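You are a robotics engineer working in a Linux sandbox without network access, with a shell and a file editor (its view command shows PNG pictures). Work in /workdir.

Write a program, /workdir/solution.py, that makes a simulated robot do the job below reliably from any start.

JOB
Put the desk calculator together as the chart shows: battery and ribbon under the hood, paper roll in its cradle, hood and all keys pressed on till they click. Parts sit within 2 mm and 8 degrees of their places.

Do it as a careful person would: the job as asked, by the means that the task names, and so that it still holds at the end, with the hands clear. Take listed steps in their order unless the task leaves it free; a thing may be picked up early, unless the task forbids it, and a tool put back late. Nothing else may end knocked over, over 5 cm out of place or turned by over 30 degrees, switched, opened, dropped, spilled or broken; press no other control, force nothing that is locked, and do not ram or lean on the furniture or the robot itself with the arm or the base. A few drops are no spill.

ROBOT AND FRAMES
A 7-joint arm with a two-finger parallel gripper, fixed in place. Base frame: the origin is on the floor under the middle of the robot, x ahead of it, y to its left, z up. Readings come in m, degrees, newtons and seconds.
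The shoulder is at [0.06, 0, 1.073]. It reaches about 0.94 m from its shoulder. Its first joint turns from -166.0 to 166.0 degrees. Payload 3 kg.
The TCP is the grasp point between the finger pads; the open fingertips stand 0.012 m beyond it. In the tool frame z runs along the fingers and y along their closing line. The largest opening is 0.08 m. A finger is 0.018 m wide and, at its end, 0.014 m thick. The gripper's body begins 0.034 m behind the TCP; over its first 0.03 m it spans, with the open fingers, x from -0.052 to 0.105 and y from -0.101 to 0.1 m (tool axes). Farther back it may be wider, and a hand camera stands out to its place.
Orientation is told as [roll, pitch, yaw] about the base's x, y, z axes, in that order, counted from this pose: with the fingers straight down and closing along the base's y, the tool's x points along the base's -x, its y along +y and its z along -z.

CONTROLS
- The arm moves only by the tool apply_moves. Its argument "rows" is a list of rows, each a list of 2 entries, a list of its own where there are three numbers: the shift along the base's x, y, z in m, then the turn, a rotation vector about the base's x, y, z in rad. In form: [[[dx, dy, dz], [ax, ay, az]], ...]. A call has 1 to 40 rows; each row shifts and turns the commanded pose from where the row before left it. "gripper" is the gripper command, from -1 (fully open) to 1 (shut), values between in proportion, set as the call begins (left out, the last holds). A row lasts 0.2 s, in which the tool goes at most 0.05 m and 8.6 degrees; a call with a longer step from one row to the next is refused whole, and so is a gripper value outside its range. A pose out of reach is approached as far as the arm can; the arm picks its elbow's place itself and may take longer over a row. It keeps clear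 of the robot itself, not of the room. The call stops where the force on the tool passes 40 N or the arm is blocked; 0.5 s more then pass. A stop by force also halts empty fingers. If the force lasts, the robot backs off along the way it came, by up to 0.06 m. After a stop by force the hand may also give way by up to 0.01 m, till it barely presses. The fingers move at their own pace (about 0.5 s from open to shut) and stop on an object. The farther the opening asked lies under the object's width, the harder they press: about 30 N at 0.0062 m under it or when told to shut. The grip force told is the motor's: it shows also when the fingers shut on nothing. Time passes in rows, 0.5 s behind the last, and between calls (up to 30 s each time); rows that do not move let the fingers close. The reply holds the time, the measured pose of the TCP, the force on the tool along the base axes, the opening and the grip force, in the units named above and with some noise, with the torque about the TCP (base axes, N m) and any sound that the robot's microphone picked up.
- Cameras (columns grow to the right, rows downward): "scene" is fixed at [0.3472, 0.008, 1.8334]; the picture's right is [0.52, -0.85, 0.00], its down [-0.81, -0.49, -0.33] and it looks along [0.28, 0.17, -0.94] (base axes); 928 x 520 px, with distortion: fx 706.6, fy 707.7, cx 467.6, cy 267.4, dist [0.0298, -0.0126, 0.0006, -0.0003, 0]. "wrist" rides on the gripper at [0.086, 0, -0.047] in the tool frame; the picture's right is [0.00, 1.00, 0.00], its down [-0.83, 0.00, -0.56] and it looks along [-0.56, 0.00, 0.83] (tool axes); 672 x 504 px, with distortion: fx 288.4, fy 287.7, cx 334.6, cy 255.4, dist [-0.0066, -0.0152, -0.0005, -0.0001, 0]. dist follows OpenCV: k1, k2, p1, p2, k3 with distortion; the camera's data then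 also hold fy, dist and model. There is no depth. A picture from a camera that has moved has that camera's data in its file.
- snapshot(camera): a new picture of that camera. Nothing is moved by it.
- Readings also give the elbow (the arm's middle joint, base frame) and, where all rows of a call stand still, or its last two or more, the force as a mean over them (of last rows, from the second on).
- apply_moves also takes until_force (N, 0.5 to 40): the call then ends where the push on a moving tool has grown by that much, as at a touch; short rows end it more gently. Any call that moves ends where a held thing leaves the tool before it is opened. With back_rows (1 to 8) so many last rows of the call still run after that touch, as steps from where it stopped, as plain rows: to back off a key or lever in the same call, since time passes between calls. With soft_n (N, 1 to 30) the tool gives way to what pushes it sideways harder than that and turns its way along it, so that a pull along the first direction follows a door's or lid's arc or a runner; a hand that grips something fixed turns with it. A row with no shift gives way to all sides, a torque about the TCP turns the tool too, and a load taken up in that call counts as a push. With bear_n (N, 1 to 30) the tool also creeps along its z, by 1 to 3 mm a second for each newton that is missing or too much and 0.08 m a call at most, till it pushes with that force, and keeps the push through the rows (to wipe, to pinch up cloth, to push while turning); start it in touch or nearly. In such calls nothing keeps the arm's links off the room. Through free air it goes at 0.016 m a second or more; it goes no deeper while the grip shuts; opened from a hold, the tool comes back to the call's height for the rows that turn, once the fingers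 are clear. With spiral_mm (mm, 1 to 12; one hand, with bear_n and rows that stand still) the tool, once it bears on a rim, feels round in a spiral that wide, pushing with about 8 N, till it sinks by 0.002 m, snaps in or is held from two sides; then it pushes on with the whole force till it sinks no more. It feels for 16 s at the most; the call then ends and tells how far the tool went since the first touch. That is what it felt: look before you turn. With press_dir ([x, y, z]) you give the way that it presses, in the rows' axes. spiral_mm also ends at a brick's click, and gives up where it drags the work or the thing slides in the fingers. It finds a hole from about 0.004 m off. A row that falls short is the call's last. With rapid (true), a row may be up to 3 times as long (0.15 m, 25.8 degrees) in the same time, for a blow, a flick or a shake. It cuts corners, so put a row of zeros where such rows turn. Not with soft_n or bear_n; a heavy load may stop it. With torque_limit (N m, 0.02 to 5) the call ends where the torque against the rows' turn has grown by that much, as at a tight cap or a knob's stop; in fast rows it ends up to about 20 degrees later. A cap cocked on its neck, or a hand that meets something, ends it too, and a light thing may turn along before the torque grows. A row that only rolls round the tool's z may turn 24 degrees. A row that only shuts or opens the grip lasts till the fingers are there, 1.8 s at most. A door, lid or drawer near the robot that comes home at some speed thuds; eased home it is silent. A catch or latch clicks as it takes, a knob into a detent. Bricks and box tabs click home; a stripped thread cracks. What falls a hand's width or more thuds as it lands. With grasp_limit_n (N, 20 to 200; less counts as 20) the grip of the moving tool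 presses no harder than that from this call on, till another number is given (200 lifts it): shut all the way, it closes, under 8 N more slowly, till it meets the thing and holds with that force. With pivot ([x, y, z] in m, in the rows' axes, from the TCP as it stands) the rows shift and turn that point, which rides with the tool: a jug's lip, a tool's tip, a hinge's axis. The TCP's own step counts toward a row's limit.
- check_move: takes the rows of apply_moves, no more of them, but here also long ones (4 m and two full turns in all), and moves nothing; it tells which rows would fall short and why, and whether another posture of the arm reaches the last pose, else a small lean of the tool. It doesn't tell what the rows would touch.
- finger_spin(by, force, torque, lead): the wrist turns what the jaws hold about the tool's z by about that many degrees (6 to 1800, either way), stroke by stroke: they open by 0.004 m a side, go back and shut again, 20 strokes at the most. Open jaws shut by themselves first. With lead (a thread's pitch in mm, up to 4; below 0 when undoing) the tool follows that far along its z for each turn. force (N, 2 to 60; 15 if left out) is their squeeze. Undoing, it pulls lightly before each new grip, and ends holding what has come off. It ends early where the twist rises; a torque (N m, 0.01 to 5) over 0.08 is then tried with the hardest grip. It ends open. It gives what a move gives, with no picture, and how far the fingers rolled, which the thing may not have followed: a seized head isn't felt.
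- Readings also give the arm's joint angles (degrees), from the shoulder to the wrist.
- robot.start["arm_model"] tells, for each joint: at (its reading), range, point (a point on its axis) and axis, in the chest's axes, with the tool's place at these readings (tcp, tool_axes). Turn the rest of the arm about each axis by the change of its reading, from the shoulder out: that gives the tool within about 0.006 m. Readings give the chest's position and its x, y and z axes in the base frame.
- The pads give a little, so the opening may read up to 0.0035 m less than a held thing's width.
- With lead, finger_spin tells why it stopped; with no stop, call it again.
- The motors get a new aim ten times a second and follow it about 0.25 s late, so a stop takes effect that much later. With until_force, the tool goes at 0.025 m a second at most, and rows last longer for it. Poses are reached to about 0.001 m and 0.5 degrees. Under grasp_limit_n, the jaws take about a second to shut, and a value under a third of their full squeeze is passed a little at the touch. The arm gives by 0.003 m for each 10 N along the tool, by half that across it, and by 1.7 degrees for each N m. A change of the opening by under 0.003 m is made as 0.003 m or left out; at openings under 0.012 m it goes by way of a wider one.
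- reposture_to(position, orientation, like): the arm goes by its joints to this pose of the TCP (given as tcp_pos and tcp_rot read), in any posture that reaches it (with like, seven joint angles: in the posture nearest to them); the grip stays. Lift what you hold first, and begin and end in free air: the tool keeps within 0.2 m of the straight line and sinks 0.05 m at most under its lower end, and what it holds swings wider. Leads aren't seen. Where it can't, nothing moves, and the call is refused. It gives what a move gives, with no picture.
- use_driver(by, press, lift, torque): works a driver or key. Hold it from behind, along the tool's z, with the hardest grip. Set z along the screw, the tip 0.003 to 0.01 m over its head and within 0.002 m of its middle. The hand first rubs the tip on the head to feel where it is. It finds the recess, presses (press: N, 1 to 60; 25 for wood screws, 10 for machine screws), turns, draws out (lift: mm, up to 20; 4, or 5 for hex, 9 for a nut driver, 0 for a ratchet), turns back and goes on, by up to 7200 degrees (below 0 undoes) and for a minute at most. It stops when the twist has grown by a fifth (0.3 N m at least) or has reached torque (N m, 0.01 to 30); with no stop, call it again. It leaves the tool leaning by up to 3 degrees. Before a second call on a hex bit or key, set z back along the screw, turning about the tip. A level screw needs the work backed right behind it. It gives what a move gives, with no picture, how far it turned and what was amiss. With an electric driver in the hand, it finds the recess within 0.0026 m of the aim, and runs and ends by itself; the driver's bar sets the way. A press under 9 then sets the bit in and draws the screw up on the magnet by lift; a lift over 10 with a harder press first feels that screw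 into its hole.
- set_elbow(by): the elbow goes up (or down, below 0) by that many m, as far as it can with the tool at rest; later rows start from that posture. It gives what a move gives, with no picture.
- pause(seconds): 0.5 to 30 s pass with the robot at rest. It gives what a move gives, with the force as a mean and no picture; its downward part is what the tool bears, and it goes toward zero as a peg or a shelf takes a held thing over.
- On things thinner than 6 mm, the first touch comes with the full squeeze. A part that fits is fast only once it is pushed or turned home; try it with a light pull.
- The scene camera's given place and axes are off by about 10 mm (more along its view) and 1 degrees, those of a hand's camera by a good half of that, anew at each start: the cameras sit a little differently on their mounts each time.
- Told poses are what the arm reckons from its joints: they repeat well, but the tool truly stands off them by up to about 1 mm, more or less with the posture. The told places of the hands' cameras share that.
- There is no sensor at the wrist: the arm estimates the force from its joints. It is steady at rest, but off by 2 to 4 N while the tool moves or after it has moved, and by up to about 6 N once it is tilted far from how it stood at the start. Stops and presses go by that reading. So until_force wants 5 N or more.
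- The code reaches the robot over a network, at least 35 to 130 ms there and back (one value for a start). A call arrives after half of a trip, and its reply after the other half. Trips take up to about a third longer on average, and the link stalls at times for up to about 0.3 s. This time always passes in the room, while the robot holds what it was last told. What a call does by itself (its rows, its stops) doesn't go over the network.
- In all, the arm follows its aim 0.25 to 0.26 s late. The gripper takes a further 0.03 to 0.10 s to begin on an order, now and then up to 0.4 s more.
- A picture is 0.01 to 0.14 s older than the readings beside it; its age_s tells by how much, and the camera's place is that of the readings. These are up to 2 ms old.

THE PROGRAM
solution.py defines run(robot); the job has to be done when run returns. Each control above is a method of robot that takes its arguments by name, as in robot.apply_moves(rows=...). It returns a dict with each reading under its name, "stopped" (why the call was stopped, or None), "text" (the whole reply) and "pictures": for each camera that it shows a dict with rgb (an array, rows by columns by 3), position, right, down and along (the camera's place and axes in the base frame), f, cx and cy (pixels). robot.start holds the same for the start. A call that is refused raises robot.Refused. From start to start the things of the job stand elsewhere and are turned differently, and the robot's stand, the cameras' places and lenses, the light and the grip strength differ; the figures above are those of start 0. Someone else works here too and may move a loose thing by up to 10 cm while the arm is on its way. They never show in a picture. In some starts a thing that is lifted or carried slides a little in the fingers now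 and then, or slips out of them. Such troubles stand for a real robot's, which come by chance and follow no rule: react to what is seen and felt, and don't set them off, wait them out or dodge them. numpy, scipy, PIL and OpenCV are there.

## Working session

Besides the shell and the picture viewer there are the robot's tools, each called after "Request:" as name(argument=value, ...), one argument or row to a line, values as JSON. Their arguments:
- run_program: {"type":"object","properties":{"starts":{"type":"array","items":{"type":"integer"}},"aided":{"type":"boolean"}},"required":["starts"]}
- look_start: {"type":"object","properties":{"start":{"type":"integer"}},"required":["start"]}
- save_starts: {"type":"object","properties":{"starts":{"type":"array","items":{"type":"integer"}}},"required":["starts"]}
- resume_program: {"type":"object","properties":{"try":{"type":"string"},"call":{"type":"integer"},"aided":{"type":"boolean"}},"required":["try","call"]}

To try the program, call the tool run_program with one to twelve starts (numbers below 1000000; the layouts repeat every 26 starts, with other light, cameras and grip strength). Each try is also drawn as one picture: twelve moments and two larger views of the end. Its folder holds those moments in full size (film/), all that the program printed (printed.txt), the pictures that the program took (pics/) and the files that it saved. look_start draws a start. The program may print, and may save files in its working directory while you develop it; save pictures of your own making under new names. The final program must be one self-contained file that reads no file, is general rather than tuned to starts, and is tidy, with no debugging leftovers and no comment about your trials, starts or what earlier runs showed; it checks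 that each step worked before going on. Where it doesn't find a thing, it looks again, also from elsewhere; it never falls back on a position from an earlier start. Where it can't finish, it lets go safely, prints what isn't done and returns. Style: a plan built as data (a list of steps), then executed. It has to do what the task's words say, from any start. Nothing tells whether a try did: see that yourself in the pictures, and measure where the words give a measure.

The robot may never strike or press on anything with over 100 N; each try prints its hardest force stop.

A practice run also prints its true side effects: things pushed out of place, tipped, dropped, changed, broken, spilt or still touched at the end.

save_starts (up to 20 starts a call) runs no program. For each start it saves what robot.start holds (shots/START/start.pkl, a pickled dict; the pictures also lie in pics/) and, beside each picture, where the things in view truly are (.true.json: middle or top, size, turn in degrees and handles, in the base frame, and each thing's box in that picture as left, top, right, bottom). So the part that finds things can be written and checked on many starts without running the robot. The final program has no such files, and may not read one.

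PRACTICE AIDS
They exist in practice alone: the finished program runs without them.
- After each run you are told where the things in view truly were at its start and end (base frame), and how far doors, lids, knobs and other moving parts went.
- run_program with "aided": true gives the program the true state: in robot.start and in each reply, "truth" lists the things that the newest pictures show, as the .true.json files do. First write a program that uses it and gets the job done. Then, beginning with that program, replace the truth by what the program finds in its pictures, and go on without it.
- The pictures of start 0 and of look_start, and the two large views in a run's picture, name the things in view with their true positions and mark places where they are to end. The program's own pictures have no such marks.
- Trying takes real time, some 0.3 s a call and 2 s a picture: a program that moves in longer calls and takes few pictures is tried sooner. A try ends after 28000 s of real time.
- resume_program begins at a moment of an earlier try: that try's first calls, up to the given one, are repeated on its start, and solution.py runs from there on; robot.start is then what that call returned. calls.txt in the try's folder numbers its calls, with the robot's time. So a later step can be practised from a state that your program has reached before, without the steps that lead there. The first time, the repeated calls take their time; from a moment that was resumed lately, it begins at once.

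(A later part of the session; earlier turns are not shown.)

```bash
cd /workdir; cat src/00_head.py src/10_geometry.py src/20_models.py src/25_parts.py
```

```text
"""Put the desk calculator together as its chart shows."""

from collections import Counter
from dataclasses import dataclass
from functools import lru_cache
from itertools import product

import cv2
import numpy as np
from numpy.linalg import inv
from scipy.interpolate import CubicSpline
from scipy.ndimage import maximum_filter1d
from scipy.optimize import least_squares, minimize
from scipy.spatial import ConvexHull, Delaunay, cKDTree
from scipy.spatial.transform import Rotation
from scipy.special import ndtr

# ---------------------------------------------------------------- geometry

MM = 0.001
UP = np.array([0.0, 0.0, 1.0])


def pose(x=0.0, y=0.0, z=0.0, yaw=0.0, pitch=0.0, roll=0.0):
    """A 4 x 4 transform; the angles are in degrees."""
    result = np.eye(4)
    result[:3, :3] = Rotation.from_euler("xyz", [roll, pitch, yaw], degrees=True).as_matrix()
    result[:3, 3] = x, y, z
    return result


def twist(step):
    """The transform of a shift (m) and a rotation vector (rad)."""
    result = np.eye(4)
    result[:3, :3] = cv2.Rodrigues(np.array(step[3:], float))[0]
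    result[:3, 3] = step[:3]
    return result


def untwist(transform):
    return np.r_[transform[:3, 3], Rotation.from_matrix(transform[:3, :3]).as_rotvec()]


def carry(transform, points):
    return np.asarray(points) @ transform[:3, :3].T + transform[:3, 3]


def raised(transform, height):
    result = transform.copy()
    result[2, 3] += height
    return result


def yaw_of(transform):
    return np.degrees(np.arctan2(-transform[0, 1], transform[1, 1]))


def tilt_of(transform):
    return np.degrees(np.arccos(np.clip(transform[2, 2], -1, 1)))


def apart(a, b):
    """The level distance between two poses."""
    return np.linalg.norm(a[:2, 3] - b[:2, 3])


def tilt_and_turn(a, b):
    """The angle between two poses, in degrees."""
    return np.degrees(np.linalg.norm(untwist(inv(a) @ b)[3:]))


def unit(vectors):
    return vectors / (np.linalg.norm(vectors, axis=-1, keepdims=True) + 1e-12)


def normalised(values):
    return unit(values - values.mean(-1, keepdims=True))


def grid(*axes):
    return np.stack(np.meshgrid(*axes, indexing="ij"), -1).reshape(-1, len(axes))


class Box:
    """A box between two corners (mm) in a frame."""

    def __init__(self, low, high, frame=np.eye(4)):
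        self.low, self.high, self.frame = np.array(low) * MM, np.array(high) * MM, frame

    def at(self, frame):
        return Box(self.low / MM, self.high / MM, frame @ self.frame)

    def corners(self, inset=0.0):
        return carry(self.frame, grid(*zip(self.low + inset, self.high - inset)))

    def points(self, spacing):
        counts = np.ceil((self.high - self.low) / spacing).astype(int) + 1
        points = grid(*map(np.linspace, self.low, self.high, counts))
        return carry(self.frame, points[((points == self.low) | (points == self.high)).any(1)])

    def distance(self, points):
        """How far points lie outside the box; below zero inside."""
        local = carry(inv(self.frame), points)
        over = np.maximum(self.low - local, local - self.high)
        return np.linalg.norm(np.maximum(over, 0), axis=-1) + np.minimum(over.max(-1), 0)

    def hides(self, eye, points, margin=0.0):
        """Which points the box covers when they are seen from the eye."""
        start = carry(inv(self.frame), eye)
        way = carry(inv(self.frame), points) - start + 1e-12
        a, b = (self.low - margin - start) / way, (self.high + margin - start) / way
        enter, leave = np.minimum(a, b).max(-1), np.maximum(a, b).min(-1)
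        return (enter < leave) & (enter < 1) & (leave > 0)

# ---------------------------------------------------------------- the robot and the fixed things (mm)

SHOULDER = np.array([0.06, 0.0, 1.073])
FINGERS_DOWN = np.diag([-1.0, 1.0, -1.0, 1.0])
FINGERTIP = 12 * MM
FULL_OPENING = 80 * MM
HAND_BODY = [Box((-22, -102, -64), (22, 102, -34)), Box((-33, -104, -125), (33, 104, -64)),
             Box((-53, -26, -105), (0, 26, -34)), Box((66, -20, -80), (106, 20, -34)),
             Box((20, -10, -125), (90, 10, -65)), Box((-55, -55, -290), (55, 55, -125))]


def finger_boxes(opening):
    half = opening / 2 / MM
    steps = [(-6, 12, 9, 14.5), (-12, -6, 9, 18), (-18, -12, 9, 22), (-40, -18, 11, 26.5)]
    return [Box((-side, low, back), (side, high, front)) for back, front, side, thick in steps
            for low, high in ((half, half + thick), (-half - thick, -half))]


NOMINAL_DESK = 0.78
DECK = Box((-105, -102.5, 0), (105, 102.5, 36))
PLATE = Box((-98, -98, 36.5), (20, 20, 36.6))
STEM = [Box((-5, -5, -5), (5, 5, 0)), Box((-2, -2, 0), (2, 2, 9))]  # about the seat of its key
BAY = Box((43, -94, 36), (87, 14, 43.4))
DISPLAY = [Box((-98, 0, -21), (20, 42.5, 0), pose(0, 40 * MM, 36 * MM, roll=45)), Box((-98, 70, 36), (20, 98, 66))]
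CRADLE = Box((32, 45, 36), (98, 86, 56))

CHART_LEAN = 60.0
CHART = Box((-206, 0, -6), (206, 298, 0), twist([0, 0, 0, np.radians(CHART_LEAN), 0, 0]))
CHART_PRINT = [((-206, 0, 206, 298), 1.0), ((-192, 12, 54, 252), 0.6), ((-177, 188, -51, 231), 0.15),
               ((-26, 183, 42, 236), 1.0), ((-182, 18, -44, 155), 0.3), ((-177, 23, -83, 150), 0.75),
               ((-21, 18, 39, 153), 0.95), ((-9, 90, 26, 141), 0.15), ((-6, 28, 24, 79), 0.2)]

# ---------------------------------------------------------------- the parts (mm)

# Print as strokes: (contrast, width, "x,y x,y ... | ...") through points about the part's middle.
PRINT = {
    "7": [(-1, 1.6, "-2.6,5 2.5,4.9 | 2.4,4.2 -0.1,-0.2 -1.2,-3.7")],
    "8": [(-1, 1.5, "-0.1,5.1 2.2,4.2 2,2 -0.1,0.9 -2,2.2 -2,4.1 -0.1,5.1 | 0,0.9 1.9,0.2 2.6,-2.4 -0.1,-3.7 -2.5,-2.1 -1.7,0.2 0,0.9")],
    "9": [(-1, 1.4, "-0.1,5 2,4 2.2,1.3 0.1,0.1 -2.1,0.9 -2.1,3.9 -0.1,5 | 2.7,2.6 2.3,-1.9 -0.1,-3.6 -2.3,-2.7 | -2.2,-6 2.3,-5.9")],
    "C": [(1, 2.1, "3.5,3.4 0.9,4.8 -3.1,3.2 -3,-2.2 1.1,-3.8 3.6,-2.1")],
    "4": [(-1, 1.4, "1.6,4.8 1.6,-3.8 | 0.8,4.8 -3.2,-1 | -3.2,-1.6 3.1,-1.8")],
    "5": [(-1, 1.5, "2,4.9 -2.2,4.6 | -2.1,4.7 -2.3,0.8 | -2.3,0.8 1.6,0.9 2.5,-2.3 -0.1,-3.9 -2.4,-2.8")],
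    "6": [(-1, 1.4, "0.4,1 2.1,0.2 2.4,-2.4 0.5,-3.9 -2,-2.9 -1.9,0 0.4,1 | -2.7,-1.1 -2.1,3.1 0.1,4.8 2.1,3.9 | -2.6,-6.2 2.6,-6.2")],
    "ST": [(1, 1.4, "-1.2,3.4 -4.1,4.1 -5.8,2.3 -3.4,0.9 -0.8,-0.6 -2.6,-2.7 -6,-1.7 | 1.3,3.9 6.5,3.9 | 3.8,3.9 3.8,-2.6")],
    "1": [(-1, 1.6, "0.2,4.7 0.2,-3.8 | 0,4.8 -2.3,3.9 | -2.3,-3.9 2.5,-3.9")],
    "2": [(-1, 1.5, "-2.7,3.7 0,5 2.1,2.7 -0.5,-0.6 -2.8,-3 | -2.9,-3.6 2.3,-3.7")],
    "3": [(-1, 1.5, "-2.4,3.6 -0.5,4.7 2.3,3.5 0.6,0.3 | 0,0.6 2.6,-1.6 0.4,-4 -2.6,-2.6")],
    "ADD": [(1, 1.1, "-6.4,-0.9 -5.1,2.6 | -4.7,2.5 -3.3,-1 | -6,0.1 -3.8,-0.1 | -1.6,2.6 -1.7,-1.1 | -1.6,2.6 0.9,2.1 1.3,-0.4 -1.8,-1.1 | 3.2,2.5 3.1,-1 | 3.2,2.6 5.8,2 6,-0.5 3,-1")],
    "0": [(-1, 1.6, "0.1,4.9 2.3,3.1 2.1,-2 0.3,-3.7 -1.9,-2.4 -2.3,2.8 0.1,4.9")],
    "00": [(1, 1.6, "-3.6,4.3 -1.8,3 -1.7,-1.6 -3.6,-3.2 -5.7,-1.6 -5.6,3.1 -3.6,4.3 | 3.6,4.3 5.4,3.1 5.5,-1.6 3.6,-3.2 1.5,-1.6 1.7,3.1 3.6,4.3")],
    "battery": [(-1, 1.8, "-5.3,5.7 -3.3,4.3 -3.3,1.7 -5.2,0.4 -7.8,1 -8.1,4.5 -5.3,5.7 | -2.8,2.9 -3.2,-2 -5.8,-3.8 -8.1,-2.8 | 0.4,5.7 3.8,-3.6 | 8,5.6 4.7,-3.6"),
                (-1, 11, "-14,18 14,18"), (-0.3, 2.6, "-9.3,-12.1 9.3,-12.1")],
    "ribbon": [(0.16, 16, "0,1 0.1,1"), (0.4, 4.6, "0,1 0.1,1"), (1, 3.5, "-10.7,16.25 10.7,16.25"), (1, 3.5, "-10.7,19.75 10.7,19.75"), (0.2, 4, "-10,-15.5 10,-15.5")],
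    "hood": [(1, 54, "0,-34 0,34")],
    "roll": [(1, 50, "-7,0 7,0")],
}


def drawn(strokes, points, blur):
    """The shade of a print at points of its face."""
    flat, shade = points[:, :2] / MM, np.zeros(len(points))
    for contrast, width, paths in strokes:
        distance = np.full(len(points), np.inf)
        for path in paths.split("|"):
            knots = np.array([knot.split(",") for knot in path.split()], float)
            ends = "periodic" if (knots[0] == knots[-1]).all() else "natural"
            curve = CubicSpline(np.linspace(0, 1, len(knots)), knots, bc_type=ends)(np.linspace(0, 1, 80))
            distance = np.minimum(distance, cKDTree(curve).query(flat)[0])
        shade += contrast * (ndtr((width / 2 - distance) / blur) - ndtr((-width / 2 - distance) / blur))
    return shade


DISC = grid(np.arange(-8, 9), np.arange(-8, 9), [0])
DISC = DISC[np.linalg.norm(DISC, axis=1) < 8.3]
TURNS = np.arange(0, 360, 10)


class Part:
    """A part; its frame lies in the middle of its underside, and has the calculator's axes when it is seated."""
    printed = True
    tint = (0.2, 0.5, 0.3)    # the mix of red, green and blue that shows its print best, also under glare
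    rounding = 1.5 * MM
    coarseness = 1.0          # mm between the points of the disc that it is recognised by
    turns = (0, 180)          # turns that leave its outline as it is
    slips = ()                # by how much a fit of its outline is apt to be off
    depths = (9 * MM, 9 * MM)  # how far the fingers reach down its sides, closing along its y and along its x
    closings = (90,)          # the hand's turns from which it can be seated
    entry = 8 * MM            # height over its seat from which it is guided
    rest = 0.0                # height at which it lies before it is pressed
    let_go = 2 * MM             # greatest height at which it may be let go
    play = 2 * MM             # how far it may slide in the fingers and still be seated
    clicks = False
    firmness = 10.0           # N

    def __init__(self, name, size, seat):
        self.name, self.size, self.seat = name, np.array(size) * MM, pose(*np.array(seat) * MM)
        self.height, self.middle = self.size[2], pose(z=self.size[2] / 2)
        self.box = Box((-size[0] / 2, -size[1] / 2, 0), (size[0] / 2, size[1] / 2, size[2]))
        self.skin = self.box.points(4 * MM)
        self.hull = self.corners()
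        self.face = self.print_points()
        self.shades = drawn(PRINT[name], self.face, 0.6)
        disc = DISC * self.coarseness * MM
        self.templates = normalised(np.float32([drawn(PRINT[name], carry(pose(yaw=-turn), disc), 0.8 * self.coarseness)
                                                for turn in TURNS]))

    def corners(self):
        return self.box.corners(self.rounding)

    def print_points(self):
        x, y = self.size[:2] / 2 - 2 * MM
        return grid(np.linspace(-x, x, 19), np.linspace(-y, y, 31), [self.height])


class Battery(Part):
    tint, coarseness = (0.3, 0.7, -0.9), 1.3


class Ribbon(Part):
    tint, coarseness = (0.56, -0.85, 0.59), 1.3


class Key(Part):
    depths = (5 * MM, 5 * MM)
    closings = (0, 90)
    entry, rest, let_go = 9 * MM, 1 * MM, 7 * MM
    clicks, firmness = True, 36.0

    def __init__(self, name, x, y, wide=18.7, long=18.7):
        super().__init__(name, (wide, long, 14.1), (x, y, 41))
        if wide == long:
            self.turns = (0, 90, 180, 270)

    def print_points(self):
        axis = np.linspace(-7.2, 7.2, 19) * MM
        return grid(axis, axis, [self.height])


class Hood(Part):
    printed, coarseness = False, 9.0
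    slips = (pose(y=-9 * MM), pose(y=9 * MM))
    depths = (14 * MM, 14 * MM)
    rest, let_go = 1 * MM, 4 * MM
    clicks, firmness = True, 36.0


class Roll(Part):
    printed, coarseness, rounding = False, 5.5, 0.0
    slips = (pose(yaw=45), pose(yaw=90), pose(yaw=135))
    depths = (28 * MM, 16 * MM)
    entry, let_go, play, firmness = 17 * MM, 4 * MM, 3 * MM, 0.0

    def corners(self):
        length, radius = self.size[:2] / 2
        return np.array([(end, radius * np.cos(angle), radius * (1 + np.sin(angle)))
                         for end in (-length, length) for angle in np.radians(np.arange(0, 360, 10))])


# In the chart's order; the keys so that nearly each one has room for the fingers on two opposite sides.
PARTS = [Battery("battery", (26.4, 44.7, 17.9), (65, -66.7, 36.2)),
         Ribbon("ribbon", (29.4, 43.2, 17.9), (65, -13, 36.2)),
         Hood("hood", (50.7, 114.3, 26.7), (65, -40, 36)),
         Roll("roll", (57, 45, 45), (65, 66, 39.5)),
         Key("1", -81, -53), Key("2", -53, -53), Key("0", -67, -81, wide=46.7), Key("ADD", 3, -67, long=46.7),
         Key("00", -25, -81), Key("C", 3, 3), Key("9", -25, 3), Key("ST", 3, -25), Key("7", -81, 3),
         Key("8", -53, 3), Key("4", -81, -25), Key("6", -25, -25), Key("3", -25, -53), Key("5", -53, -25)]
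```

```bash
cd /workdir; cat src/30_picture.py src/35_edges.py src/40_sight.py src/45_strays.py
```

```text
# ---------------------------------------------------------------- pictures

# Colour axes in which the desk's grain and shadows count for little.
OFF_WOOD = np.float32([[0.22, 0.17, 0.11], [-0.44, 0.0, 0.90], [-0.50, 0.83, -0.24]]).T


class Picture:
    """A picture with its camera; mount corrects the camera's told place."""

    def __init__(self, data, mount=np.eye(4), hand=()):
        self.rgb = np.asarray(data["rgb"], np.float32)
        self.greyness = (self.rgb[..., 2] - self.rgb[..., 0]) / (self.rgb.sum(2) + 30)
        self.off_wood = self.rgb @ OFF_WOOD
        self.focus = np.array([data["f"], data.get("fy", data["f"])])
        self.centre = np.array([data["cx"], data["cy"]])
        self.lens = data.get("dist", np.zeros(5))
        self.told = np.eye(4)
        self.told[:3, :3] = Rotation.from_matrix(np.c_[data["right"], data["down"], data["along"]]).as_matrix()
        self.told[:3, 3] = data["position"]
        self.hand = hand
        self.remount(mount)

    def remount(self, mount):
        self.frame = self.told @ mount
        self.eye = self.frame[:3, 3]

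    def project(self, points):
        """The pixels of points in the base frame; far outside the picture for those out of view."""
        local = (points - self.eye) @ self.frame[:3, :3]
        depth = np.maximum(local[..., 2], 1e-6)
        x, y = local[..., 0] / depth, local[..., 1] / depth
        k1, k2, p1, p2, k3 = self.lens
        r = np.minimum(x * x + y * y, 2.6)
        bend = 1 + r * (k1 + r * (k2 + r * k3)) + 2 * np.clip(p1 * y + p2 * x, -0.1, 0.1)
        return np.clip(np.stack([x * bend + p2 * r, y * bend + p1 * r], -1) * self.focus + self.centre, -9e3, 9e3)

    def sees(self, points, covers=(), margin=1 * MM):
        """Which points are in the picture, and covered neither by the hand nor by the given boxes."""
        pixels = self.project(points)
        seen = ((pixels > 4) & (pixels < np.array(self.rgb.shape[1::-1]) - 5)).all(-1)
        for box in [*self.hand, *covers]:
            seen[seen] = ~box.hides(self.eye, points[seen], margin)
        return seen

    def read(self, image, points):
        return interpolate(image, self.project(points))


def interpolate(image, pixels):
    """The values of an image between its pixels."""
    pixels = np.clip(pixels, 0, np.array(image.shape[1::-1]) - 1.001)
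    column, row = pixels[..., 0].astype(int), pixels[..., 1].astype(int)
    a, b = (pixels[..., 0] - column).astype(np.float32), (pixels[..., 1] - row).astype(np.float32)
    if image.ndim == 3:
        a, b = a[..., None], b[..., None]
    return ((image[row, column] * (1 - a) + image[row, column + 1] * a) * (1 - b)
            + (image[row + 1, column] * (1 - a) + image[row + 1, column + 1] * a) * b)


def blurred(image, sigma):
    return cv2.GaussianBlur(image, (0, 0), sigma)


def search(picture, image, pattern, centre, reach, step, yaws, covers=()):
    """Slide and turn a pattern of points and values over the desk; gives the best correlation and its pose."""
    points, values = pattern
    half, rim = int(reach / step), int(np.linalg.norm(points[:, :2], axis=1).max() / step) + 1
    axis = np.arange(-half - rim, half + rim + 1) * step
    heights, layer_of = np.unique(points[:, 2], return_inverse=True)
    layers = []
    for height in heights:
        floor = centre + grid(axis, axis, [height])
        seen = picture.sees(floor, covers)
        layer = picture.read(image, floor)
        layer[~seen] = layer[seen].mean() if seen.any() else 0
        layers.append(layer.reshape(len(axis), len(axis)))
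    squares = [layer * layer for layer in layers]
    weights, size = normalised(values).astype(np.float32), 2 * half + 1
    floor_variance = len(points) * (0.15 * image.std()) ** 2
    best = (-1.0, None)
    for yaw in yaws:
        total, square, match = np.zeros((3, size, size), np.float32)
        cells = np.round(carry(pose(yaw=yaw), points)[:, :2] / step).astype(int) + rim
        for (i, j), k, weight in zip(cells, layer_of, weights):
            window = np.s_[i:i + size, j:j + size]
            total += layers[k][window]
            square += squares[k][window]
            match += layers[k][window] * weight
        score = match / np.sqrt(np.maximum(square - total * total / len(points), 0) + floor_variance)
        i, j = np.unravel_index(score.argmax(), score.shape)
        if score[i, j] > best[0]:
            best = (float(score[i, j]), pose(*(centre + [(i - half) * step, (j - half) * step, 0]), yaw))
    return best


def polish(pictures, images, pattern, start, covers=()):
    """Move a pattern on the desk to where it correlates best with several pictures."""
    points, values = pattern
    seen = [picture.sees(carry(start, points), covers) for picture in pictures]
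    used = [(picture, image, points[s], normalised(values[s]), s.mean())
            for picture, image, s in zip(pictures, images, seen) if s.mean() > 0.3]
    if not used:
        return 0.0, start

    def moved(p):
        return start @ pose(p[0] * MM, p[1] * MM, 0, p[2])

    def misfit(p):
        scores = [normalised(picture.read(image, carry(moved(p), own))) @ wanted
                  for picture, image, own, wanted, _ in used]
        return -np.average(scores, weights=[entry[-1] for entry in used])

    options = {"initial_simplex": np.r_[np.zeros((1, 3)), 4 * np.eye(3)], "xatol": 0.1, "fatol": 1e-3}
    result = minimize(misfit, np.zeros(3), method="Nelder-Mead", options=options)
    return -result.fun, moved(result.x)


def calculator_pattern(covered=()):
    """The light deck with its dark key plate and bay, without the places that parts cover."""
    points = grid(np.arange(-101.5, 103, 7), np.arange(-100, 36, 7), [37]) * MM
    for box in covered:
        points = points[box.distance(points) > 9 * MM]
    return points, 1.0 - ((PLATE.distance(points) < 1 * MM) | (BAY.distance(points) < 0))


def chart_pattern():
    """The chart's print, with a border of darker surroundings."""
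    flat = grid(np.arange(-231, 232, 14), np.arange(7, 325, 16), [0])
    values = np.full(len(flat), 0.3)
    for (left, bottom, right, top), value in CHART_PRINT:
        values[((flat[:, :2] > (left, bottom)) & (flat[:, :2] < (right, top))).all(1)] = value
    return carry(CHART.frame, flat * MM), values

# ---------------------------------------------------------------- exact fits


@dataclass
class Edges:
    """Points on a thing's outline (in its own frame), and where a picture shows them."""
    picture: Picture
    points: np.ndarray
    pixels: np.ndarray
    normals: np.ndarray
    expected: int

    def misfit(self, frame):
        return ((self.picture.project(carry(frame, self.points)) - self.pixels) * self.normals).sum(1)


def along(start, end, spacing, skip):
    length = np.linalg.norm(end - start)
    count = int((length - 2 * skip) / spacing)
    return start + unit(end - start) * np.linspace(skip, length - skip, max(count, 0))[:, None]


def outline(picture, frame, corners, rounding, spacing):
    """Points, tangents and outward directions on the outline of a convex thing with rounded edges."""
    eye = carry(inv(frame), picture.eye)
    local = carry(inv(picture.frame) @ frame, corners)
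    flat = local[:, :2] / np.maximum(local[:, 2:], 1e-3)
    ring = corners[cv2.convexHull(flat.astype(np.float32), returnPoints=False)[:, 0]]
    found = []
    for start, end in zip(ring, np.roll(ring, -1, 0)):
        outward = unit(np.cross(end - start, start - eye))
        outward *= np.sign(outward @ (start - corners.mean(0)))
        points = along(start, end, spacing, spacing / 2) if np.linalg.norm(end - start) > 2 * spacing else [(start + end) / 2]
        found += [(point + rounding * outward, unit(end - start), outward) for point in points]
    return np.array(found).reshape(-1, 3, 3).transpose(1, 0, 2)


def find_edges(picture, image, frame, rim, reach, covers=(), least=8.0):
    """Look across an expected outline for the strongest step: in a grey image, dark inside to light outside."""
    points, tangents, outward = rim
    seen = picture.sees(carry(frame, points), covers)
    points, tangents, outward = points[seen], tangents[seen], outward[seen]
    pixels = picture.project(carry(frame, points))
    tangent = unit(picture.project(carry(frame, points + tangents * MM / 10)) - pixels)
    normal = tangent[:, ::-1] * [-1, 1]
    normal *= np.sign(((picture.project(carry(frame, points + outward * MM / 10)) - pixels) * normal).sum(1))[:, None]
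    offsets = np.arange(-reach - 1, reach + 1.01, 0.25)
    line = pixels[:, None] + normal[:, None] * offsets[:, None]
    profile = sum(interpolate(image, line + side * tangent[:, None]) for side in (-1.2, 0, 1.2)) / 3
    slope, offsets = profile[:, 8:] - profile[:, :-8], offsets[4:-4]
    strength = np.linalg.norm(slope, axis=2) if image.ndim == 3 else np.maximum(slope, 0)
    peak = (strength[:, 1:-1] >= strength[:, :-2]) & (strength[:, 1:-1] >= strength[:, 2:])
    merit = peak * strength[:, 1:-1] * np.exp(-0.5 * (offsets[1:-1] / reach) ** 2)
    index, best = np.arange(len(points)), merit.argmax(1) + 1
    around = np.clip(best[:, None] + np.arange(-4, 5), 0, len(offsets) - 1)
    crest = np.maximum(strength[index[:, None], around] - 0.7 * strength[index, best][:, None], 0) + 1e-9
    offset = (crest * offsets[around]).sum(1) / crest.sum(1)
    good = merit[index, best - 1] > least
    return Edges(picture, points[good], (pixels + normal * offset[:, None])[good], normal[good], len(points))


def softened(misfit, scale):
    """Residuals whose squares grow only slowly for outliers."""
    return np.sign(misfit) * np.sqrt(np.log1p((misfit / scale) ** 2))


def agreement(edges, frame):
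    """The share of the expected edge points that lie where the pose has them, and their number."""
    hits = sum(int((np.abs(e.misfit(frame)) < 1.0).sum()) for e in edges)
    return hits / max(sum(e.expected for e in edges), 1), hits


def calculator_edges(picture, frame, reach, covered, covers=()):
    """The dark outlines of the key plate and, while it is bare, of the bay."""
    covers = [box.at(frame) for box in (*covered, *DISPLAY, CRADLE)] + list(covers)
    red = picture.rgb[..., 0]
    plate = outline(picture, frame, PLATE.corners(), 0, 4 * MM)
    edges = [find_edges(picture, red, frame, plate, reach, covers + [BAY.at(frame)], 14)]
    if not any(box.distance(BAY.corners()).max() < 1 * MM for box in covered):
        edges.append(find_edges(picture, red, frame, outline(picture, frame, BAY.corners(), 0, 6 * MM), reach, covers, 14))
    return edges


def fit_calculator(pictures, start, covered=(), covers=(), reaches=(8, 4, 2)):
    """The calculator's pose from its edges; also the share and number of edge points that agree."""
    step, leeway = np.zeros(6), np.array([0.02, 0.02, 0.001, 0.001, 0.001, 0.1])
    for reach in reaches:
        edges = [e for p in pictures for e in calculator_edges(p, start @ twist(step), reach, covered, covers)]

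        def residuals(p):
            misfit = np.concatenate([e.misfit(start @ twist(p)) for e in edges])
            return np.r_[softened(misfit, reach / 4), p / leeway]

        step = least_squares(residuals, step, x_scale=leeway, max_nfev=25).x
    frame = start @ twist(step)
    return (frame, *agreement(edges, frame))


def fit_mount(pictures, starts, mount):
    """How the hand's camera really sits, and the calculator's pose, from several views of the calculator."""
    leeway = np.r_[[0.01] * 3, [0.02] * 3, 0.05, 0.05, 0.0005, 0.1]
    edges = [calculator_edges(picture, frame, 2, ()) for picture, frame in zip(pictures, starts)]
    x, y, yaw = *starts[0][:2, 3], yaw_of(starts[0])

    def frame_of(p):
        return pose(x + p[6], y + p[7], NOMINAL_DESK + p[8], yaw + np.degrees(p[9]))

    def residuals(p):
        for picture in pictures:
            picture.remount(twist(p[:6]))
        return np.concatenate([e.misfit(frame_of(p)) for own in edges for e in own])

    found = np.r_[untwist(mount), np.zeros(4)]
    for scale in (8, 2, 0.6):
        found = least_squares(lambda p: np.r_[softened(residuals(p), scale) / 3, p / leeway], found, x_scale=leeway).x
    spread = np.median(np.abs(residuals(found)))
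    return twist(found[:6]), frame_of(found), spread

# ---------------------------------------------------------------- finding the parts

ON_DESK = np.array([0.01, 0.01, 0.0005, 0.003, 0.003, 0.3])
ON_SEAT = np.array([0.005, 0.005, 0.0005, 0.02, 0.02, 0.1])
WIDE_REACHES = (14, 8, 4, 2, 1.5)


@dataclass
class Sighting:
    part: Part
    frame: np.ndarray
    score: float


def propose(picture, parts, covers, desk):
    """Poses on the desk at which a picture looks like one of the parts, the likeliest first."""
    found, middle = [], picture.eye[:2] + 0.1 * unit(picture.frame[:2, 2])
    for kind in {type(part) for part in parts}:
        group = [part for part in parts if type(part) is kind]
        step, level = kind.coarseness * MM, desk + group[0].height * (1 if kind.printed else 0.5)
        axis = np.arange(-0.22 - 9 * step, 0.22 + 9 * step, step)
        floor = grid(middle[0] + axis, middle[1] + axis, [level])
        image = picture.rgb @ np.float32(kind.tint) if kind.printed else picture.greyness
        layer = blurred(picture.read(image, floor).reshape(len(axis), -1), 0.5)
        mean = cv2.blur(layer, (11, 11))
        spread = np.sqrt(np.maximum(cv2.blur(layer * layer, (11, 11)) - mean * mean, 0))
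        cells = np.argwhere(spread[8:-8, 8:-8] > (0.09 * mean[8:-8, 8:-8] + 2 if kind.printed else 0.005)) + 8
        places = floor.reshape(len(axis), -1, 3)[tuple(cells.T)]
        seen = picture.sees(places, covers) & (np.linalg.norm(places[:, :2] - picture.eye[:2], axis=1) < 0.27)
        cells, places = cells[seen], places[seen]
        patches = normalised(layer[cells[:, :1] + DISC[:, 0], cells[:, 1:] + DISC[:, 1]])
        for part in group if len(cells) else []:
            match = patches @ part.templates.T
            best = match.max(1)
            for _ in range(3):
                k = best.argmax()
                if best[k] > 0.6:
                    found.append(Sighting(part, pose(*places[k, :2], desk, TURNS[match[k].argmax()]), float(best[k])))
                best[np.linalg.norm(places - places[k], axis=1) < part.size.min()] = 0
    return sorted(found, key=lambda sighting: -sighting.score)


class Print:
    """A part's print as one picture should show it, apart from the uneven light on its face."""

    def __init__(self, picture, part, frame, covers):
        seen = picture.sees(carry(frame, part.face), covers)
        self.picture, self.points, self.visible = picture, part.face[seen], seen.mean() > 0.5
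        self.image = picture.rgb @ np.float32(part.tint)
        if self.visible:
            x, y = self.points[:, :2].T / MM
            self.light = np.linalg.qr(np.c_[np.ones(len(x)), x, y, x * x, x * y, y * y])[0]
            self.wanted = self.evened(part.shades[seen])

    def evened(self, shades):
        return unit(shades - self.light @ (shades @ self.light))

    def shown(self, frame):
        return self.evened(self.picture.read(self.image, carry(frame, self.points)))


def print_match(pictures, part, frame, covers=()):
    """How well the pictures show the part's print at this pose; glare in one of them counts for little."""
    prints = [Print(picture, part, frame, covers) for picture in pictures]
    matches = [own.shown(frame) @ own.wanted for own in prints if own.visible] or [0.0]
    return (np.mean(matches) + max(matches)) / 2


def fit_part(pictures, part, start, covers=(), leeway=ON_DESK, reaches=(5, 2.5, 1.5), with_print=True):
    """The pose that fits a part's outline and print best, and the share of its outline that agrees."""
    prints = [Print(picture, part, start, covers) for picture in pictures if part.printed and with_print]
    step, leeway = np.zeros(7), np.r_[leeway, 0.4]  # the last unknown: by how many pixels blur swells the outline
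    widths = np.minimum(leeway, [0.1 * MM] * 3 + [0.005] * 3 + [0.1])
    for reach in reaches:
        frame = start @ twist(step[:6])
        edges = [find_edges(picture, picture.off_wood, frame,
                            outline(picture, frame, part.hull, part.rounding, part.size.sum() / 30), reach, covers)
                 for picture in pictures]

        def residuals(p):
            moved = start @ twist(p[:6])
            outlines = [softened(e.misfit(moved) + p[6], max(reach / 4, 0.5)) for e in edges]
            shades = [8 * (own.shown(moved) - own.wanted) for own in prints if own.visible]
            return np.concatenate([*outlines, *shades, p / leeway])

        def slopes(p):
            here = residuals(p)
            return np.stack([(residuals(p + change) - here) / change.sum() for change in np.diag(widths)], 1)

        step = least_squares(residuals, step, slopes, x_scale=leeway, max_nfev=8, xtol=1e-3).x
    frame = start @ twist(step[:6])
    return frame, agreement(edges, frame)[0]


def best_views(pictures, part, frame, covers, count=3):
    """The nearest pictures that show most of the part."""
    good = [picture for picture in pictures if picture.sees(carry(frame, part.hull), covers).mean() > 0.6]
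    return sorted(good, key=lambda picture: np.linalg.norm(picture.eye - frame[:3, 3]))[:count]


def examine(pictures, part, frame, covers):
    """Fit a part near a rough pose, read which one it is and how it is turned, and score the fit."""
    views = best_views(pictures, part, frame, covers)
    if not views:
        return Sighting(part, frame, 0.0)
    if not part.printed:
        fits = [fit_part(views, part, frame, covers, reaches=WIDE_REACHES)]
        fits += [fit_part(views, part, fits[0][0] @ slip, covers, reaches=WIDE_REACHES) for slip in part.slips]
        return Sighting(part, *max(fits, key=lambda fit: fit[1]))

    def match(option):
        return print_match(views, *option, covers)

    if not isinstance(part, Key):
        _, frame = max(((part, frame @ pose(yaw=turn)) for turn in TURNS), key=match)
    frame, _ = fit_part(views, part, frame, covers, reaches=(5, 2.5), with_print=False)
    alike = [other for other in PARTS if (other.size == part.size).all()]
    part, frame = max(((other, frame @ pose(yaw=turn)) for other in alike for turn in part.turns), key=match)
    frame, share = fit_part(views, part, frame, covers, reaches=(2.5, 1.5))
    return Sighting(part, frame, np.sqrt(max(match((part, frame)), 0) * share))

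# ---------------------------------------------------------------- finding a part that lies anyhow

CUBE_TURNS = [twist(np.r_[0, 0, 0, turn]) for turn in Rotation.create_group("O").as_rotvec()]
ANYHOW = np.array([0.01, 0.01, 0.01, 0.2, 0.2, 0.2])
DIRECTIONS = 8


def edge_maps(picture):
    """For each of several directions, how clearly an edge runs that way near each pixel."""
    image = blurred(picture.off_wood, 0.9)
    dx, dy = cv2.Sobel(image, -1, 1, 0) / 8, cv2.Sobel(image, -1, 0, 1) / 8
    across = np.array([np.linalg.norm(dy * np.cos(angle) - dx * np.sin(angle), axis=2)
                       for angle in np.arange(DIRECTIONS) * np.pi / DIRECTIONS], np.float32)
    ceiling = cv2.dilate(across.max(0), np.ones((5, 5))) + 1.5
    clearness = np.maximum(across - 1.2 * np.roll(across, DIRECTIONS // 2, 0), 0) / ceiling
    return np.array([blurred(cv2.dilate(layer, np.ones((3, 3))), 1.5) for layer in clearness])


@lru_cache(maxsize=None)
def edge_pieces(part):
    """Short pieces of a part's edges: their places from its middle, their spans, and the faces on either side."""
    hull, pieces = ConvexHull(part.hull), []
    normals = hull.equations[:, :3]
    for (face, corner), other in np.ndenumerate(hull.neighbors):
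        if face < other and normals[face] @ normals[other] < 0.999:
            start, end = part.hull[np.delete(hull.simplices[face], corner)]
            count = int(8 * np.linalg.norm(end - start) / part.size.sum()) + 1
            first = start + part.rounding * unit(normals[face] + normals[other]) - part.middle[:3, 3]
            pieces += [(first + (end - start) * (k + 0.5) / count, (end - start) / count, normals[face], normals[other])
                       for k in range(count)]
    return np.array(pieces).transpose(1, 0, 2)


def outline_scores(picture, maps, part, turn, middles):
    """How well the picture's edges follow the outline of the turned part, for many places of its middle."""
    places, spans, left, right = edge_pieces(part) @ turn[:3, :3].T
    to_eye = picture.eye - middles
    on_outline = (to_eye @ left.T > (places * left).sum(1)) != (to_eye @ right.T > (places * right).sum(1))
    which, piece = np.nonzero(on_outline)
    ends = [picture.project(middles[which] + (places + side * spans)[piece]) for side in (-0.5, 0.5)]
    run = ends[1] - ends[0]
    column, row = np.clip((ends[0] + ends[1]) / 2 + 0.5, 0, np.array(maps.shape[:0:-1]) - 1).astype(int).T
    direction = np.round(np.arctan2(run[:, 1], run[:, 0]) * DIRECTIONS / np.pi).astype(int) % DIRECTIONS
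    length = np.hypot(*run.T)
    return np.bincount(which, maps[direction, row, column] * length) / np.bincount(which, length)


def ways_to_lie(part):
    """One turn of the part for each kind of face that it can lie on, with how high it then stands."""
    ways = {}
    for turn in (pose(), pose(roll=90), pose(pitch=90)):
        ways.setdefault(round(np.abs(turn[2, :3]) @ part.size, 4), turn)
    return [(turn, height) for height, turn in ways.items()]


def sweep(pictures, part, resting_places, covers):
    """The poses at which the part's outline fits the pictures best; resting_places gives middles for a height."""
    maps, found = [edge_maps(picture) for picture in pictures], []
    for way_up, height in ways_to_lie(part):
        middles = resting_places(height)
        seen = np.array([picture.sees(middles + UP * height / 2, covers, 0)
                         & (np.linalg.norm(middles - picture.eye, axis=1) < 0.36) for picture in pictures])
        middles, seen = middles[seen.sum(0) > 1], seen[:, seen.sum(0) > 1]
        sides = np.abs(way_up[:2, :3]) @ part.size
        for yaw in np.linspace(0, 90 if np.ptp(sides) < MM else 180, int(np.clip(sides.sum() / MM / 3.5, 6, 30)), False):
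            turn = pose(yaw=yaw) @ way_up
            total, count = np.full(len(middles), 0.3), np.ones(len(middles))
            for picture, own_maps, own in zip(pictures, maps, seen):
                own = own & (total / count > 0.27)
                total[own] += outline_scores(picture, own_maps, part, turn, middles[own])
                count[own] += 1
            scores = total / count
            found += [Sighting(part, pose(*middles[k]) @ turn @ inv(part.middle), scores[k]) for k in np.argsort(-scores)[:30]]
    best = []
    for guess in sorted(found, key=lambda sighting: -sighting.score):
        rivals = [other for other in best if apart(other.frame @ part.middle, guess.frame @ part.middle) < part.size.min() / 2]
        if len(rivals) < 2 and all(abs(tilt_of(other.frame) - tilt_of(guess.frame)) > 45 for other in rivals):
            best.append(guess)
        if len(best) == 20:
            break
    return best


def fit_anyhow(pictures, part, frame, covers):
    """Fit a part in any attitude, and tell by its print which way round it lies."""
    views = best_views(pictures, part, frame, covers, 5)
    if len(views) < 2:
        return Sighting(part, frame, 0.0)
    frame, share = fit_part(views, part, frame, covers, ANYHOW, (8, 5, 2.5, 1.5), with_print=False)
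    options = [frame @ part.middle @ turn @ inv(part.middle) for turn in CUBE_TURNS
               if np.allclose(np.abs(turn[:3, :3]) @ part.size, part.size)]

    def merit(option):
        if not part.printed:
            return option[2, 2]
        facing = [view for view in views if unit(view.eye - carry(option, part.height * UP)) @ option[:3, 2] > 0.25]
        return print_match(facing, part, option, covers) if facing else 0.35

    return Sighting(part, max(options, key=merit), share)
```

```bash
cd /workdir; cat src/50_arm.py src/60_desk.py
```

```text
# ---------------------------------------------------------------- the arm

ROW_DECIMALS = 4  # the robot takes a row no finer than this


class Trouble(Exception):
    """A step did not go as planned."""


def azimuth(point):
    return np.degrees(np.arctan2(point[1] - SHOULDER[1], point[0] - SHOULDER[0]))


def hand_at(point, yaw, pitch=0.0):
    """A tool pose with the fingers down, then leant about their closing line."""
    return pose(*point, yaw, pitch) @ FINGERS_DOWN


def lean_of(tool):
    """The rotation vector that tips the fingers from straight down to where they point."""
    return unit(np.cross(-UP, tool[:3, 2])) * np.arccos(np.clip(-tool[2, 2], -1, 1))


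def heading(tool):
    return yaw_of(twist(np.r_[0, 0, 0, -lean_of(tool)]) @ tool)


def wrist_turn(tool):
    """The tool's heading counted from the arm's own direction, within the last joint's sweep."""
    return (heading(tool) - azimuth(tool[:3, 3]) + 135) % 360 - 135


def reachable(tool):
    flange = carry(tool, [0, 0, -0.207]) - SHOULDER
    sideways = unit(flange - tool[:3, 2] * (flange @ tool[:3, 2]))
    return 0.24 < np.linalg.norm(flange - 0.088 * sideways) < 0.712 and -105 < wrist_turn(tool) < 195


def way(start, goal, stride=0.04):
    """Tool poses on the straight line to the goal, turning the way that the wrist allows."""
    swing = (azimuth(goal[:3, 3]) - azimuth(start[:3, 3]) + 180) % 360 - 180
    turn = wrist_turn(goal) - wrist_turn(start) + swing
    first, last = np.r_[start[:3, 3], lean_of(start)], np.r_[goal[:3, 3], lean_of(goal)]
    shift, tip = np.linalg.norm((last - first).reshape(2, 3), axis=1)
    count = int(max(shift / stride, np.hypot(turn, np.degrees(tip)) / 7.5)) + 1
    return [twist(first + (last - first) * s) @ hand_at((0, 0, 0), heading(start) + turn * s)
            for s in np.arange(1, count + 1) / count]


class Arm:
    """The robot's controls, in terms of tool poses; aim is the pose that the robot was last told.

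    A touch shifts the robot's aim; doubt weighs what is not known of it against the scatter of a reached pose.
    """

    def __init__(self, robot):
        self.robot, self.state, self.mount, self.clicked = robot, robot.start, np.eye(4), False
        self.aim, self.doubt = self.tool, 1.0

    @property
    def tool(self):
        result = pose(*self.state["tcp_pos"])
        result[:3, :3] = Rotation.from_euler("xyz", self.state["tcp_rot"], degrees=True).as_matrix()
        return result @ FINGERS_DOWN

    @property
    def opening(self):
        return self.state["width"]

    @property
    def force(self):
        return np.array(self.state.get("mean force", self.state["force"]))

    def follow(self, path, opening=None, **options):
        """One call of the robot, with a row for each pose; gives why it was stopped, if it was."""
        rows, told = [], self.aim
        for there in path:
            shift = np.round(there[:3, 3] - told[:3, 3], ROW_DECIMALS)
            turn = np.round(Rotation.from_matrix(there[:3, :3] @ told[:3, :3].T).as_rotvec(), ROW_DECIMALS)
            rows.append([shift.tolist(), turn.tolist()])
            told = pose(*shift + told[:3, 3]) @ twist(np.r_[0, 0, 0, turn]) @ pose(*-told[:3, 3]) @ told
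        if opening is not None:
            options["gripper"] = float(np.clip(1 - 2 * opening / FULL_OPENING, -1, 1))
        try:
            self.state = self.robot.apply_moves(rows=rows, **options)
        except self.robot.Refused as refusal:
            raise Trouble(f"a move was refused: {refusal}")
        self.clicked |= any(sound in str(self.state.get("heard", "")) for sound in ("snap", "click"))
        stopped = self.state["stopped"]
        if not stopped:
            self.aim = told
        elif "row's line" in stopped:
            nearest = min(path, key=lambda there: np.linalg.norm(there[:3, 3] - self.tool[:3, 3]))
            self.aim, self.doubt = raised(nearest, self.tool[2, 3] - nearest[2, 3]), 2.0
        else:
            self.aim, self.doubt = self.tool, 1.0
        return stopped

    def path(self, goals, stride):
        poses = [self.aim]
        for goal in goals:
            if np.abs(goal - poses[-1]).max() > 1e-4:
                poses += way(poses[-1], goal, stride)
        return poses[1:] or poses

    def move(self, *goals, opening=None, stride=0.04, settle=1):
        """Go through the poses in free air and come to rest."""
        path = self.path(goals, stride)
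        for _ in range(3):
            self.pass_through(path + path[-1:] * settle, opening)
            error = untwist(inv(self.aim) @ self.tool)
            miss = np.linalg.norm(error[:3])
            if miss < 2.5 * MM:
                self.doubt /= 1 + self.doubt
                self.aim = self.aim @ twist(self.doubt * error)
                return
            self.pass_through([self.aim] * 2)
            self.aim, self.doubt = self.tool, 1.0
            if miss > 12 * MM:
                break
            path = self.path(goals[-1:], stride)
        raise Trouble("the arm fell short of a pose")

    def pass_through(self, path, opening=None):
        for first in range(0, len(path), 40):
            stopped = self.follow(path[first:first + 40], opening)
            if stopped:
                raise Trouble(f"a move was stopped: {stopped}")

    def feel(self, goal, force=7.0, stride=3 * MM):
        """Go gently to the pose, or till something is touched; gives the height that is left."""
        path = self.path([goal], stride)[:39]
        self.follow(path + path[-1:], until_force=force)
        return self.tool[2, 3] - goal[2, 3]

    def feel_round(self):
        """Bear lightly on what is touched and circle till the held thing sinks in."""
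        self.follow([self.aim] * 3, bear_n=6, spiral_mm=3)
        self.aim, self.doubt = self.tool, 1.0

    def bear_down(self, depth, side_force):
        """Push on by so much, yielding to what pushes the tool sideways."""
        path = self.path([pose(*side_force * 0.1 * MM, -depth) @ self.aim], 1.1 * MM)
        return self.follow(path + path[-1:] * 2)

    @property
    def askew(self):
        """Whether the elbow has wandered so far sideways that joints may run out of travel."""
        return abs(self.state["joint angles"][2]) > 30

    def straighten(self):
        """Bring the elbow back over the shoulder, with the tool ending where it is."""
        like = [azimuth(self.aim[:3, 3]), 10, 0, self.state["joint angles"][3], 0, 55, -wrist_turn(self.aim)]
        try:
            self.state = self.robot.reposture_to(position=self.state["tcp_pos"], orientation=self.state["tcp_rot"],
                                                 like=[float(angle) for angle in like])
        except self.robot.Refused as refusal:
            raise Trouble(f"a change of posture was refused: {refusal}")
        self.aim, self.doubt = self.tool, 1.0

    def set_opening(self, opening):
        self.follow([self.aim], opening)

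    def look(self):
        data = self.robot.snapshot(camera="wrist")["pictures"]["wrist"]
        hand = finger_boxes(self.opening + 1 * MM) + HAND_BODY[:1]
        return Picture(data, self.mount, [box.at(self.tool) for box in hand])

    def overview(self):
        return Picture(self.robot.snapshot(camera="scene")["pictures"]["scene"])

# ---------------------------------------------------------------- what is where, and how the hand fits in

GOOD_SCORE = 0.66
BODY_POINTS = np.concatenate([box.points(12 * MM) for box in HAND_BODY])


@lru_cache(maxsize=None)
def hand_points(opening_mm):
    return np.concatenate([BODY_POINTS] + [box.points(5 * MM) for box in finger_boxes(opening_mm * MM)])


def hand(tool, opening):
    """Points on the surface of the hand."""
    return carry(tool, hand_points(round(opening / MM)))


@dataclass
class Grip:
    """The tool's pose in a part's frame; a true grip leaves the part as it lay and serves to seat it."""
    tool: np.ndarray
    side: int
    cost: float
    true: bool

    def width(self, part):
        points = carry(inv(self.tool), part.skin)
        return 2 * np.abs(points[(np.abs(points[:, 0]) < 11 * MM) & (points[:, 2] < FINGERTIP), 1]).max()


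@lru_cache(maxsize=None)
def grips_of(part):
    """All the ways to take a part, the plainest first."""
    grips = []
    for side, skew, pitch, roll, slide in product((0, 90, 180, 270), (0, -15, 15, -30, 30, 45),
                                                  (0, -10, 10, -20, 20, -30, 30, -35, 35, -40, 40, -45, 45),
                                                  (0, -10, 10, -18, 18), (0, -1, 1)):
        axis = side // 90 % 2
        depth, length, across = part.depths[axis], part.size[axis], part.size[1 - axis]
        if across < FULL_OPENING - 10 * MM:
            tool = (pose(yaw=side) @ pose(slide * 0.25 * length, 0, part.height - depth / 2, skew, pitch, roll)
                    @ FINGERS_DOWN @ pose(z=depth / 2 - FINGERTIP))
            cost = abs(pitch) + 1.5 * abs(skew) + 3 * abs(roll) + 25 * abs(slide) + across / (8 * MM)
            grips.append(Grip(tool, side, cost, skew == roll == 0 and side % 180 in part.closings))
    return sorted(grips, key=lambda grip: grip.cost)


class Desk:
    """The places of the calculator, the chart and the parts."""

    def __init__(self):
        self.calculator = self.chart = self.strewn = None
        self.lying, self.seated = {}, []
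        self.setbacks = Counter()  # how often a part could not be taken from a side

    @property
    def level(self):
        return self.calculator[2, 3]

    def seat(self, part):
        return self.calculator @ part.seat

    def fitted(self):
        """The seated parts, in the calculator's frame."""
        return [part.box.at(part.seat) for part in self.seated]

    def fixtures(self):
        boxes = [box.at(self.calculator) for box in (DECK, BAY, *DISPLAY, CRADLE, *self.fitted())]
        return boxes + [CHART.at(self.chart)]

    def things(self, without=None):
        return self.fixtures() + [part.box.at(frame) for part, frame in self.lying.items() if part is not without]

    def stems(self):
        bare = [part for part in PARTS if isinstance(part, Key) and part not in self.seated]
        return [box.at(self.seat(key)) for key in bare for box in STEM]

    def clearance(self, points, without=None):
        """How far the points stay from everything that stands on the desk, up to 3 cm."""
        least, low, high = 0.03, points.min(0), points.max(0)
        for box in self.things(without) + self.stems():
            corners = box.corners()
            if (corners.min(0) < high + least).all() and (corners.max(0) > low - least).all():
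                near = points[points[:, 2] < corners[:, 2].max() + least]
                least = min(least, box.distance(near).min(initial=least))
        return least

    def notice(self, pictures, sought=None):
        """Update the loose parts from pictures, beginning with the one that is sought; gives those that were seen."""
        loose, covers = [part for part in PARTS if part not in self.seated], self.fixtures()
        proposals = [sighting for picture in pictures for sighting in propose(picture, loose, covers, self.level)]
        if sought in self.lying:
            proposals.append(Sighting(sought, self.lying[sought], 1.0))
        seen, tried = {}, []
        for guess in sorted(proposals, key=lambda sighting: -sighting.score):
            taken = any(part.box.at(found.frame).distance(raised(guess.frame, 5 * MM)[:3, 3]) < 5 * MM
                        for part, found in seen.items())
            before = [frame for part, frame in tried if part is guess.part]
            if (guess.score < 0.72 or guess.part in seen or taken or len(before) >= 2 + len(pictures) // 3 + 2 * (guess.part is sought)
                    or any(apart(frame, guess.frame) < 4 * MM for frame in before)):
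                continue
            tried.append((guess.part, guess.frame))
            found = examine(pictures, guess.part, guess.frame, covers)
            if found.part in loose and found.score > (seen[found.part].score if found.part in seen else GOOD_SCORE):
                seen[found.part] = found
        for part, found in seen.items():
            self.record(part, found.frame)
        return seen

    def resting_places(self, part, spots, height):
        """Where the middle of a part that stands so high may be over the given spots: on the desk or the calculator."""
        on_deck = spots[DECK.at(self.calculator).distance(np.c_[spots, np.full(len(spots), self.level)]) < 1 * MM]
        middles = np.concatenate([np.c_[own, np.full(len(own), self.level + floor + height / 2)] for own, floor in
                                  [(spots, 0)] + [(on_deck, floor) for floor in np.arange(36.5, 68, 3) * MM]])
        room = np.min([box.distance(middles) for box in self.things(part)], 0)
        support = np.min([room] + [box.distance(middles) for box in self.stems()], 0)
        borne = (support < height / 2 + 4 * MM) | (np.arange(len(middles)) < len(spots))
        return middles[borne & (room > part.size.min() / 2 - 2.5 * MM)]

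    def hunt(self, pictures, part, middle, reach):
        """Search the pictures for a part by its outline alone, however it lies; gives the best sighting."""
        axis = np.arange(-reach, reach, max(2.5 * MM, part.size.min() / 7))
        spots, covers = middle[:2] + grid(axis, axis), self.things(part)
        guesses = sweep(pictures, part, lambda height: self.resting_places(part, spots, height), covers)
        return [fit_anyhow(pictures, part, guess.frame, covers) for guess in guesses], guesses

    def record(self, part, frame):
        """Note where a part lies, and forget whatever was thought to lie there."""
        box = part.box.at(frame)
        self.lying = {other: place for other, place in self.lying.items()
                      if box.distance(raised(place, 5 * MM)[:3, 3]) > 2 * MM}
        self.lying[part] = frame

    def settle(self, part, planned, tolerance):
        """Whether a part still lies as was planned for; one without print is counted the same way round."""
        if not part.printed:
            self.lying[part] = min((self.lying[part] @ pose(yaw=turn) for turn in part.turns),
                                   key=lambda frame: tilt_and_turn(frame, planned))
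        return apart(self.lying[part], planned) < tolerance and tilt_and_turn(self.lying[part], planned) < 8

    def release_pose(self, part, tool_on_part, width):
        """The lowest pose of the tool over the seat at which the fingers can open, if there is one."""
        for turn in (0,) if part.printed else part.turns:
            tool = self.seat(part) @ pose(yaw=turn) @ tool_on_part
            if reachable(tool) and reachable(raised(tool, 0.04)):
                for height in np.arange(part.rest, part.let_go - 0.4 * MM, 0.5 * MM):
                    if self.clearance(hand(raised(tool, height), width + 6 * MM), part) > 0.6 * MM:
                        return raised(tool, height)
        return None

    def opening_for(self, part, frame, grip):
        """The opening with which the fingers pass the part and its neighbours, and the room that is left."""
        tool, width = frame @ grip.tool, grip.width(part)
        for opening in (width + 12 * MM, width + 6 * MM):
            points = hand(tool, opening)
            if opening > FULL_OPENING or points[:, 2].min() < self.level + 2 * MM:
                continue
            room = self.clearance(points, part)
            if (room > (opening - width) / 3 or opening < width + 7 * MM) and \
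                    part.box.at(frame).distance(carry(tool, BODY_POINTS)).min() > 2 * MM:
                return opening, room
        return None, -1.0

    def choose_grip(self, part, frame, for_seating):
        """The plainest grip that the arm reaches and that touches nothing else, with its opening."""
        best, best_cost = None, np.inf
        for grip in grips_of(part):
            if grip.cost >= best_cost:
                break
            tool = frame @ grip.tool
            if for_seating and not grip.true or not (reachable(tool) and reachable(raised(tool, 0.05))):
                continue
            opening, room = self.opening_for(part, frame, grip)
            if room < 1 * MM:
                continue
            cost = grip.cost + 4 * max(0, 5 - room / MM) + 25 * self.setbacks[part, grip.side]
            if for_seating:
                release = self.release_pose(part, grip.tool, grip.width(part))
                if release is None:
                    continue
                cost += (release[2, 3] - (self.seat(part) @ grip.tool)[2, 3]) / MM
            if cost < best_cost:
                best, best_cost = (grip, opening), cost
        return best

    def free_place(self, part, frame, tool_on_part, opening):
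        """A pose among the strewn parts at which the held part can be put down and taken for seating."""
        corners = self.strewn.points
        spots = grid(*[np.arange(low, high, 0.015) for low, high in zip(corners.min(0), corners.max(0))])
        spots = spots[self.strewn.find_simplex(spots) >= 0]
        room = np.min([box.distance(np.c_[spots, np.full(len(spots), self.level + 5 * MM)]) for box in self.things(part)], 0)
        far = np.linalg.norm(spots - SHOULDER[:2], axis=1)
        cost = np.linalg.norm(spots - frame[:2, 3], axis=1) + 4 * np.maximum(far - 0.74, 0) \
            + 6 * np.maximum(part.size[:2].max() / 2 + 0.03 - room, 0)
        fallback = None
        for spot, turn in product(spots[np.argsort(cost)[:60]], (0, 30, -30, 60, -60, 90, -90, 135, -135, 180)):
            place = pose(*spot, self.level, turn) @ pose(*-frame[:2, 3], -self.level) @ frame
            tool = place @ tool_on_part
            if reachable(tool) and self.clearance(np.r_[hand(tool, opening), carry(place, part.skin)], part) > 6 * MM:
                fallback = place if fallback is None else fallback
                if self.choose_grip(part, place, True):
                    return place
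        if fallback is None:
            raise Trouble(f"there is no room to put down the {part.name}")
        return fallback

    def route(self, start, goal, points, stride, without=None):
        """Poses from start to goal in one arch, as low as lets given points of the hand and its load pass everything."""
        line = way(start, goal, stride)
        lowest = []
        for tool in line[:-1]:
            lift = max(0, self.level + 10 * MM - carry(tool, points)[:, 2].min())
            while lift < 0.25 and self.clearance(carry(raised(tool, lift), points), without) < 9 * MM:
                lift += 6 * MM
            lowest.append(tool[2, 3] + lift if lift else self.level)
        line = [start, *line]
        heights = maximum_filter1d(np.r_[self.level, lowest, self.level], 3)
        heights = np.maximum(heights, [tool[2, 3] for tool in line])
        heights = np.minimum(np.maximum.accumulate(heights), np.maximum.accumulate(heights[::-1])[::-1])
        return [raised(tool, height - tool[2, 3]) for tool, height in zip(line, heights)] + [goal]
```

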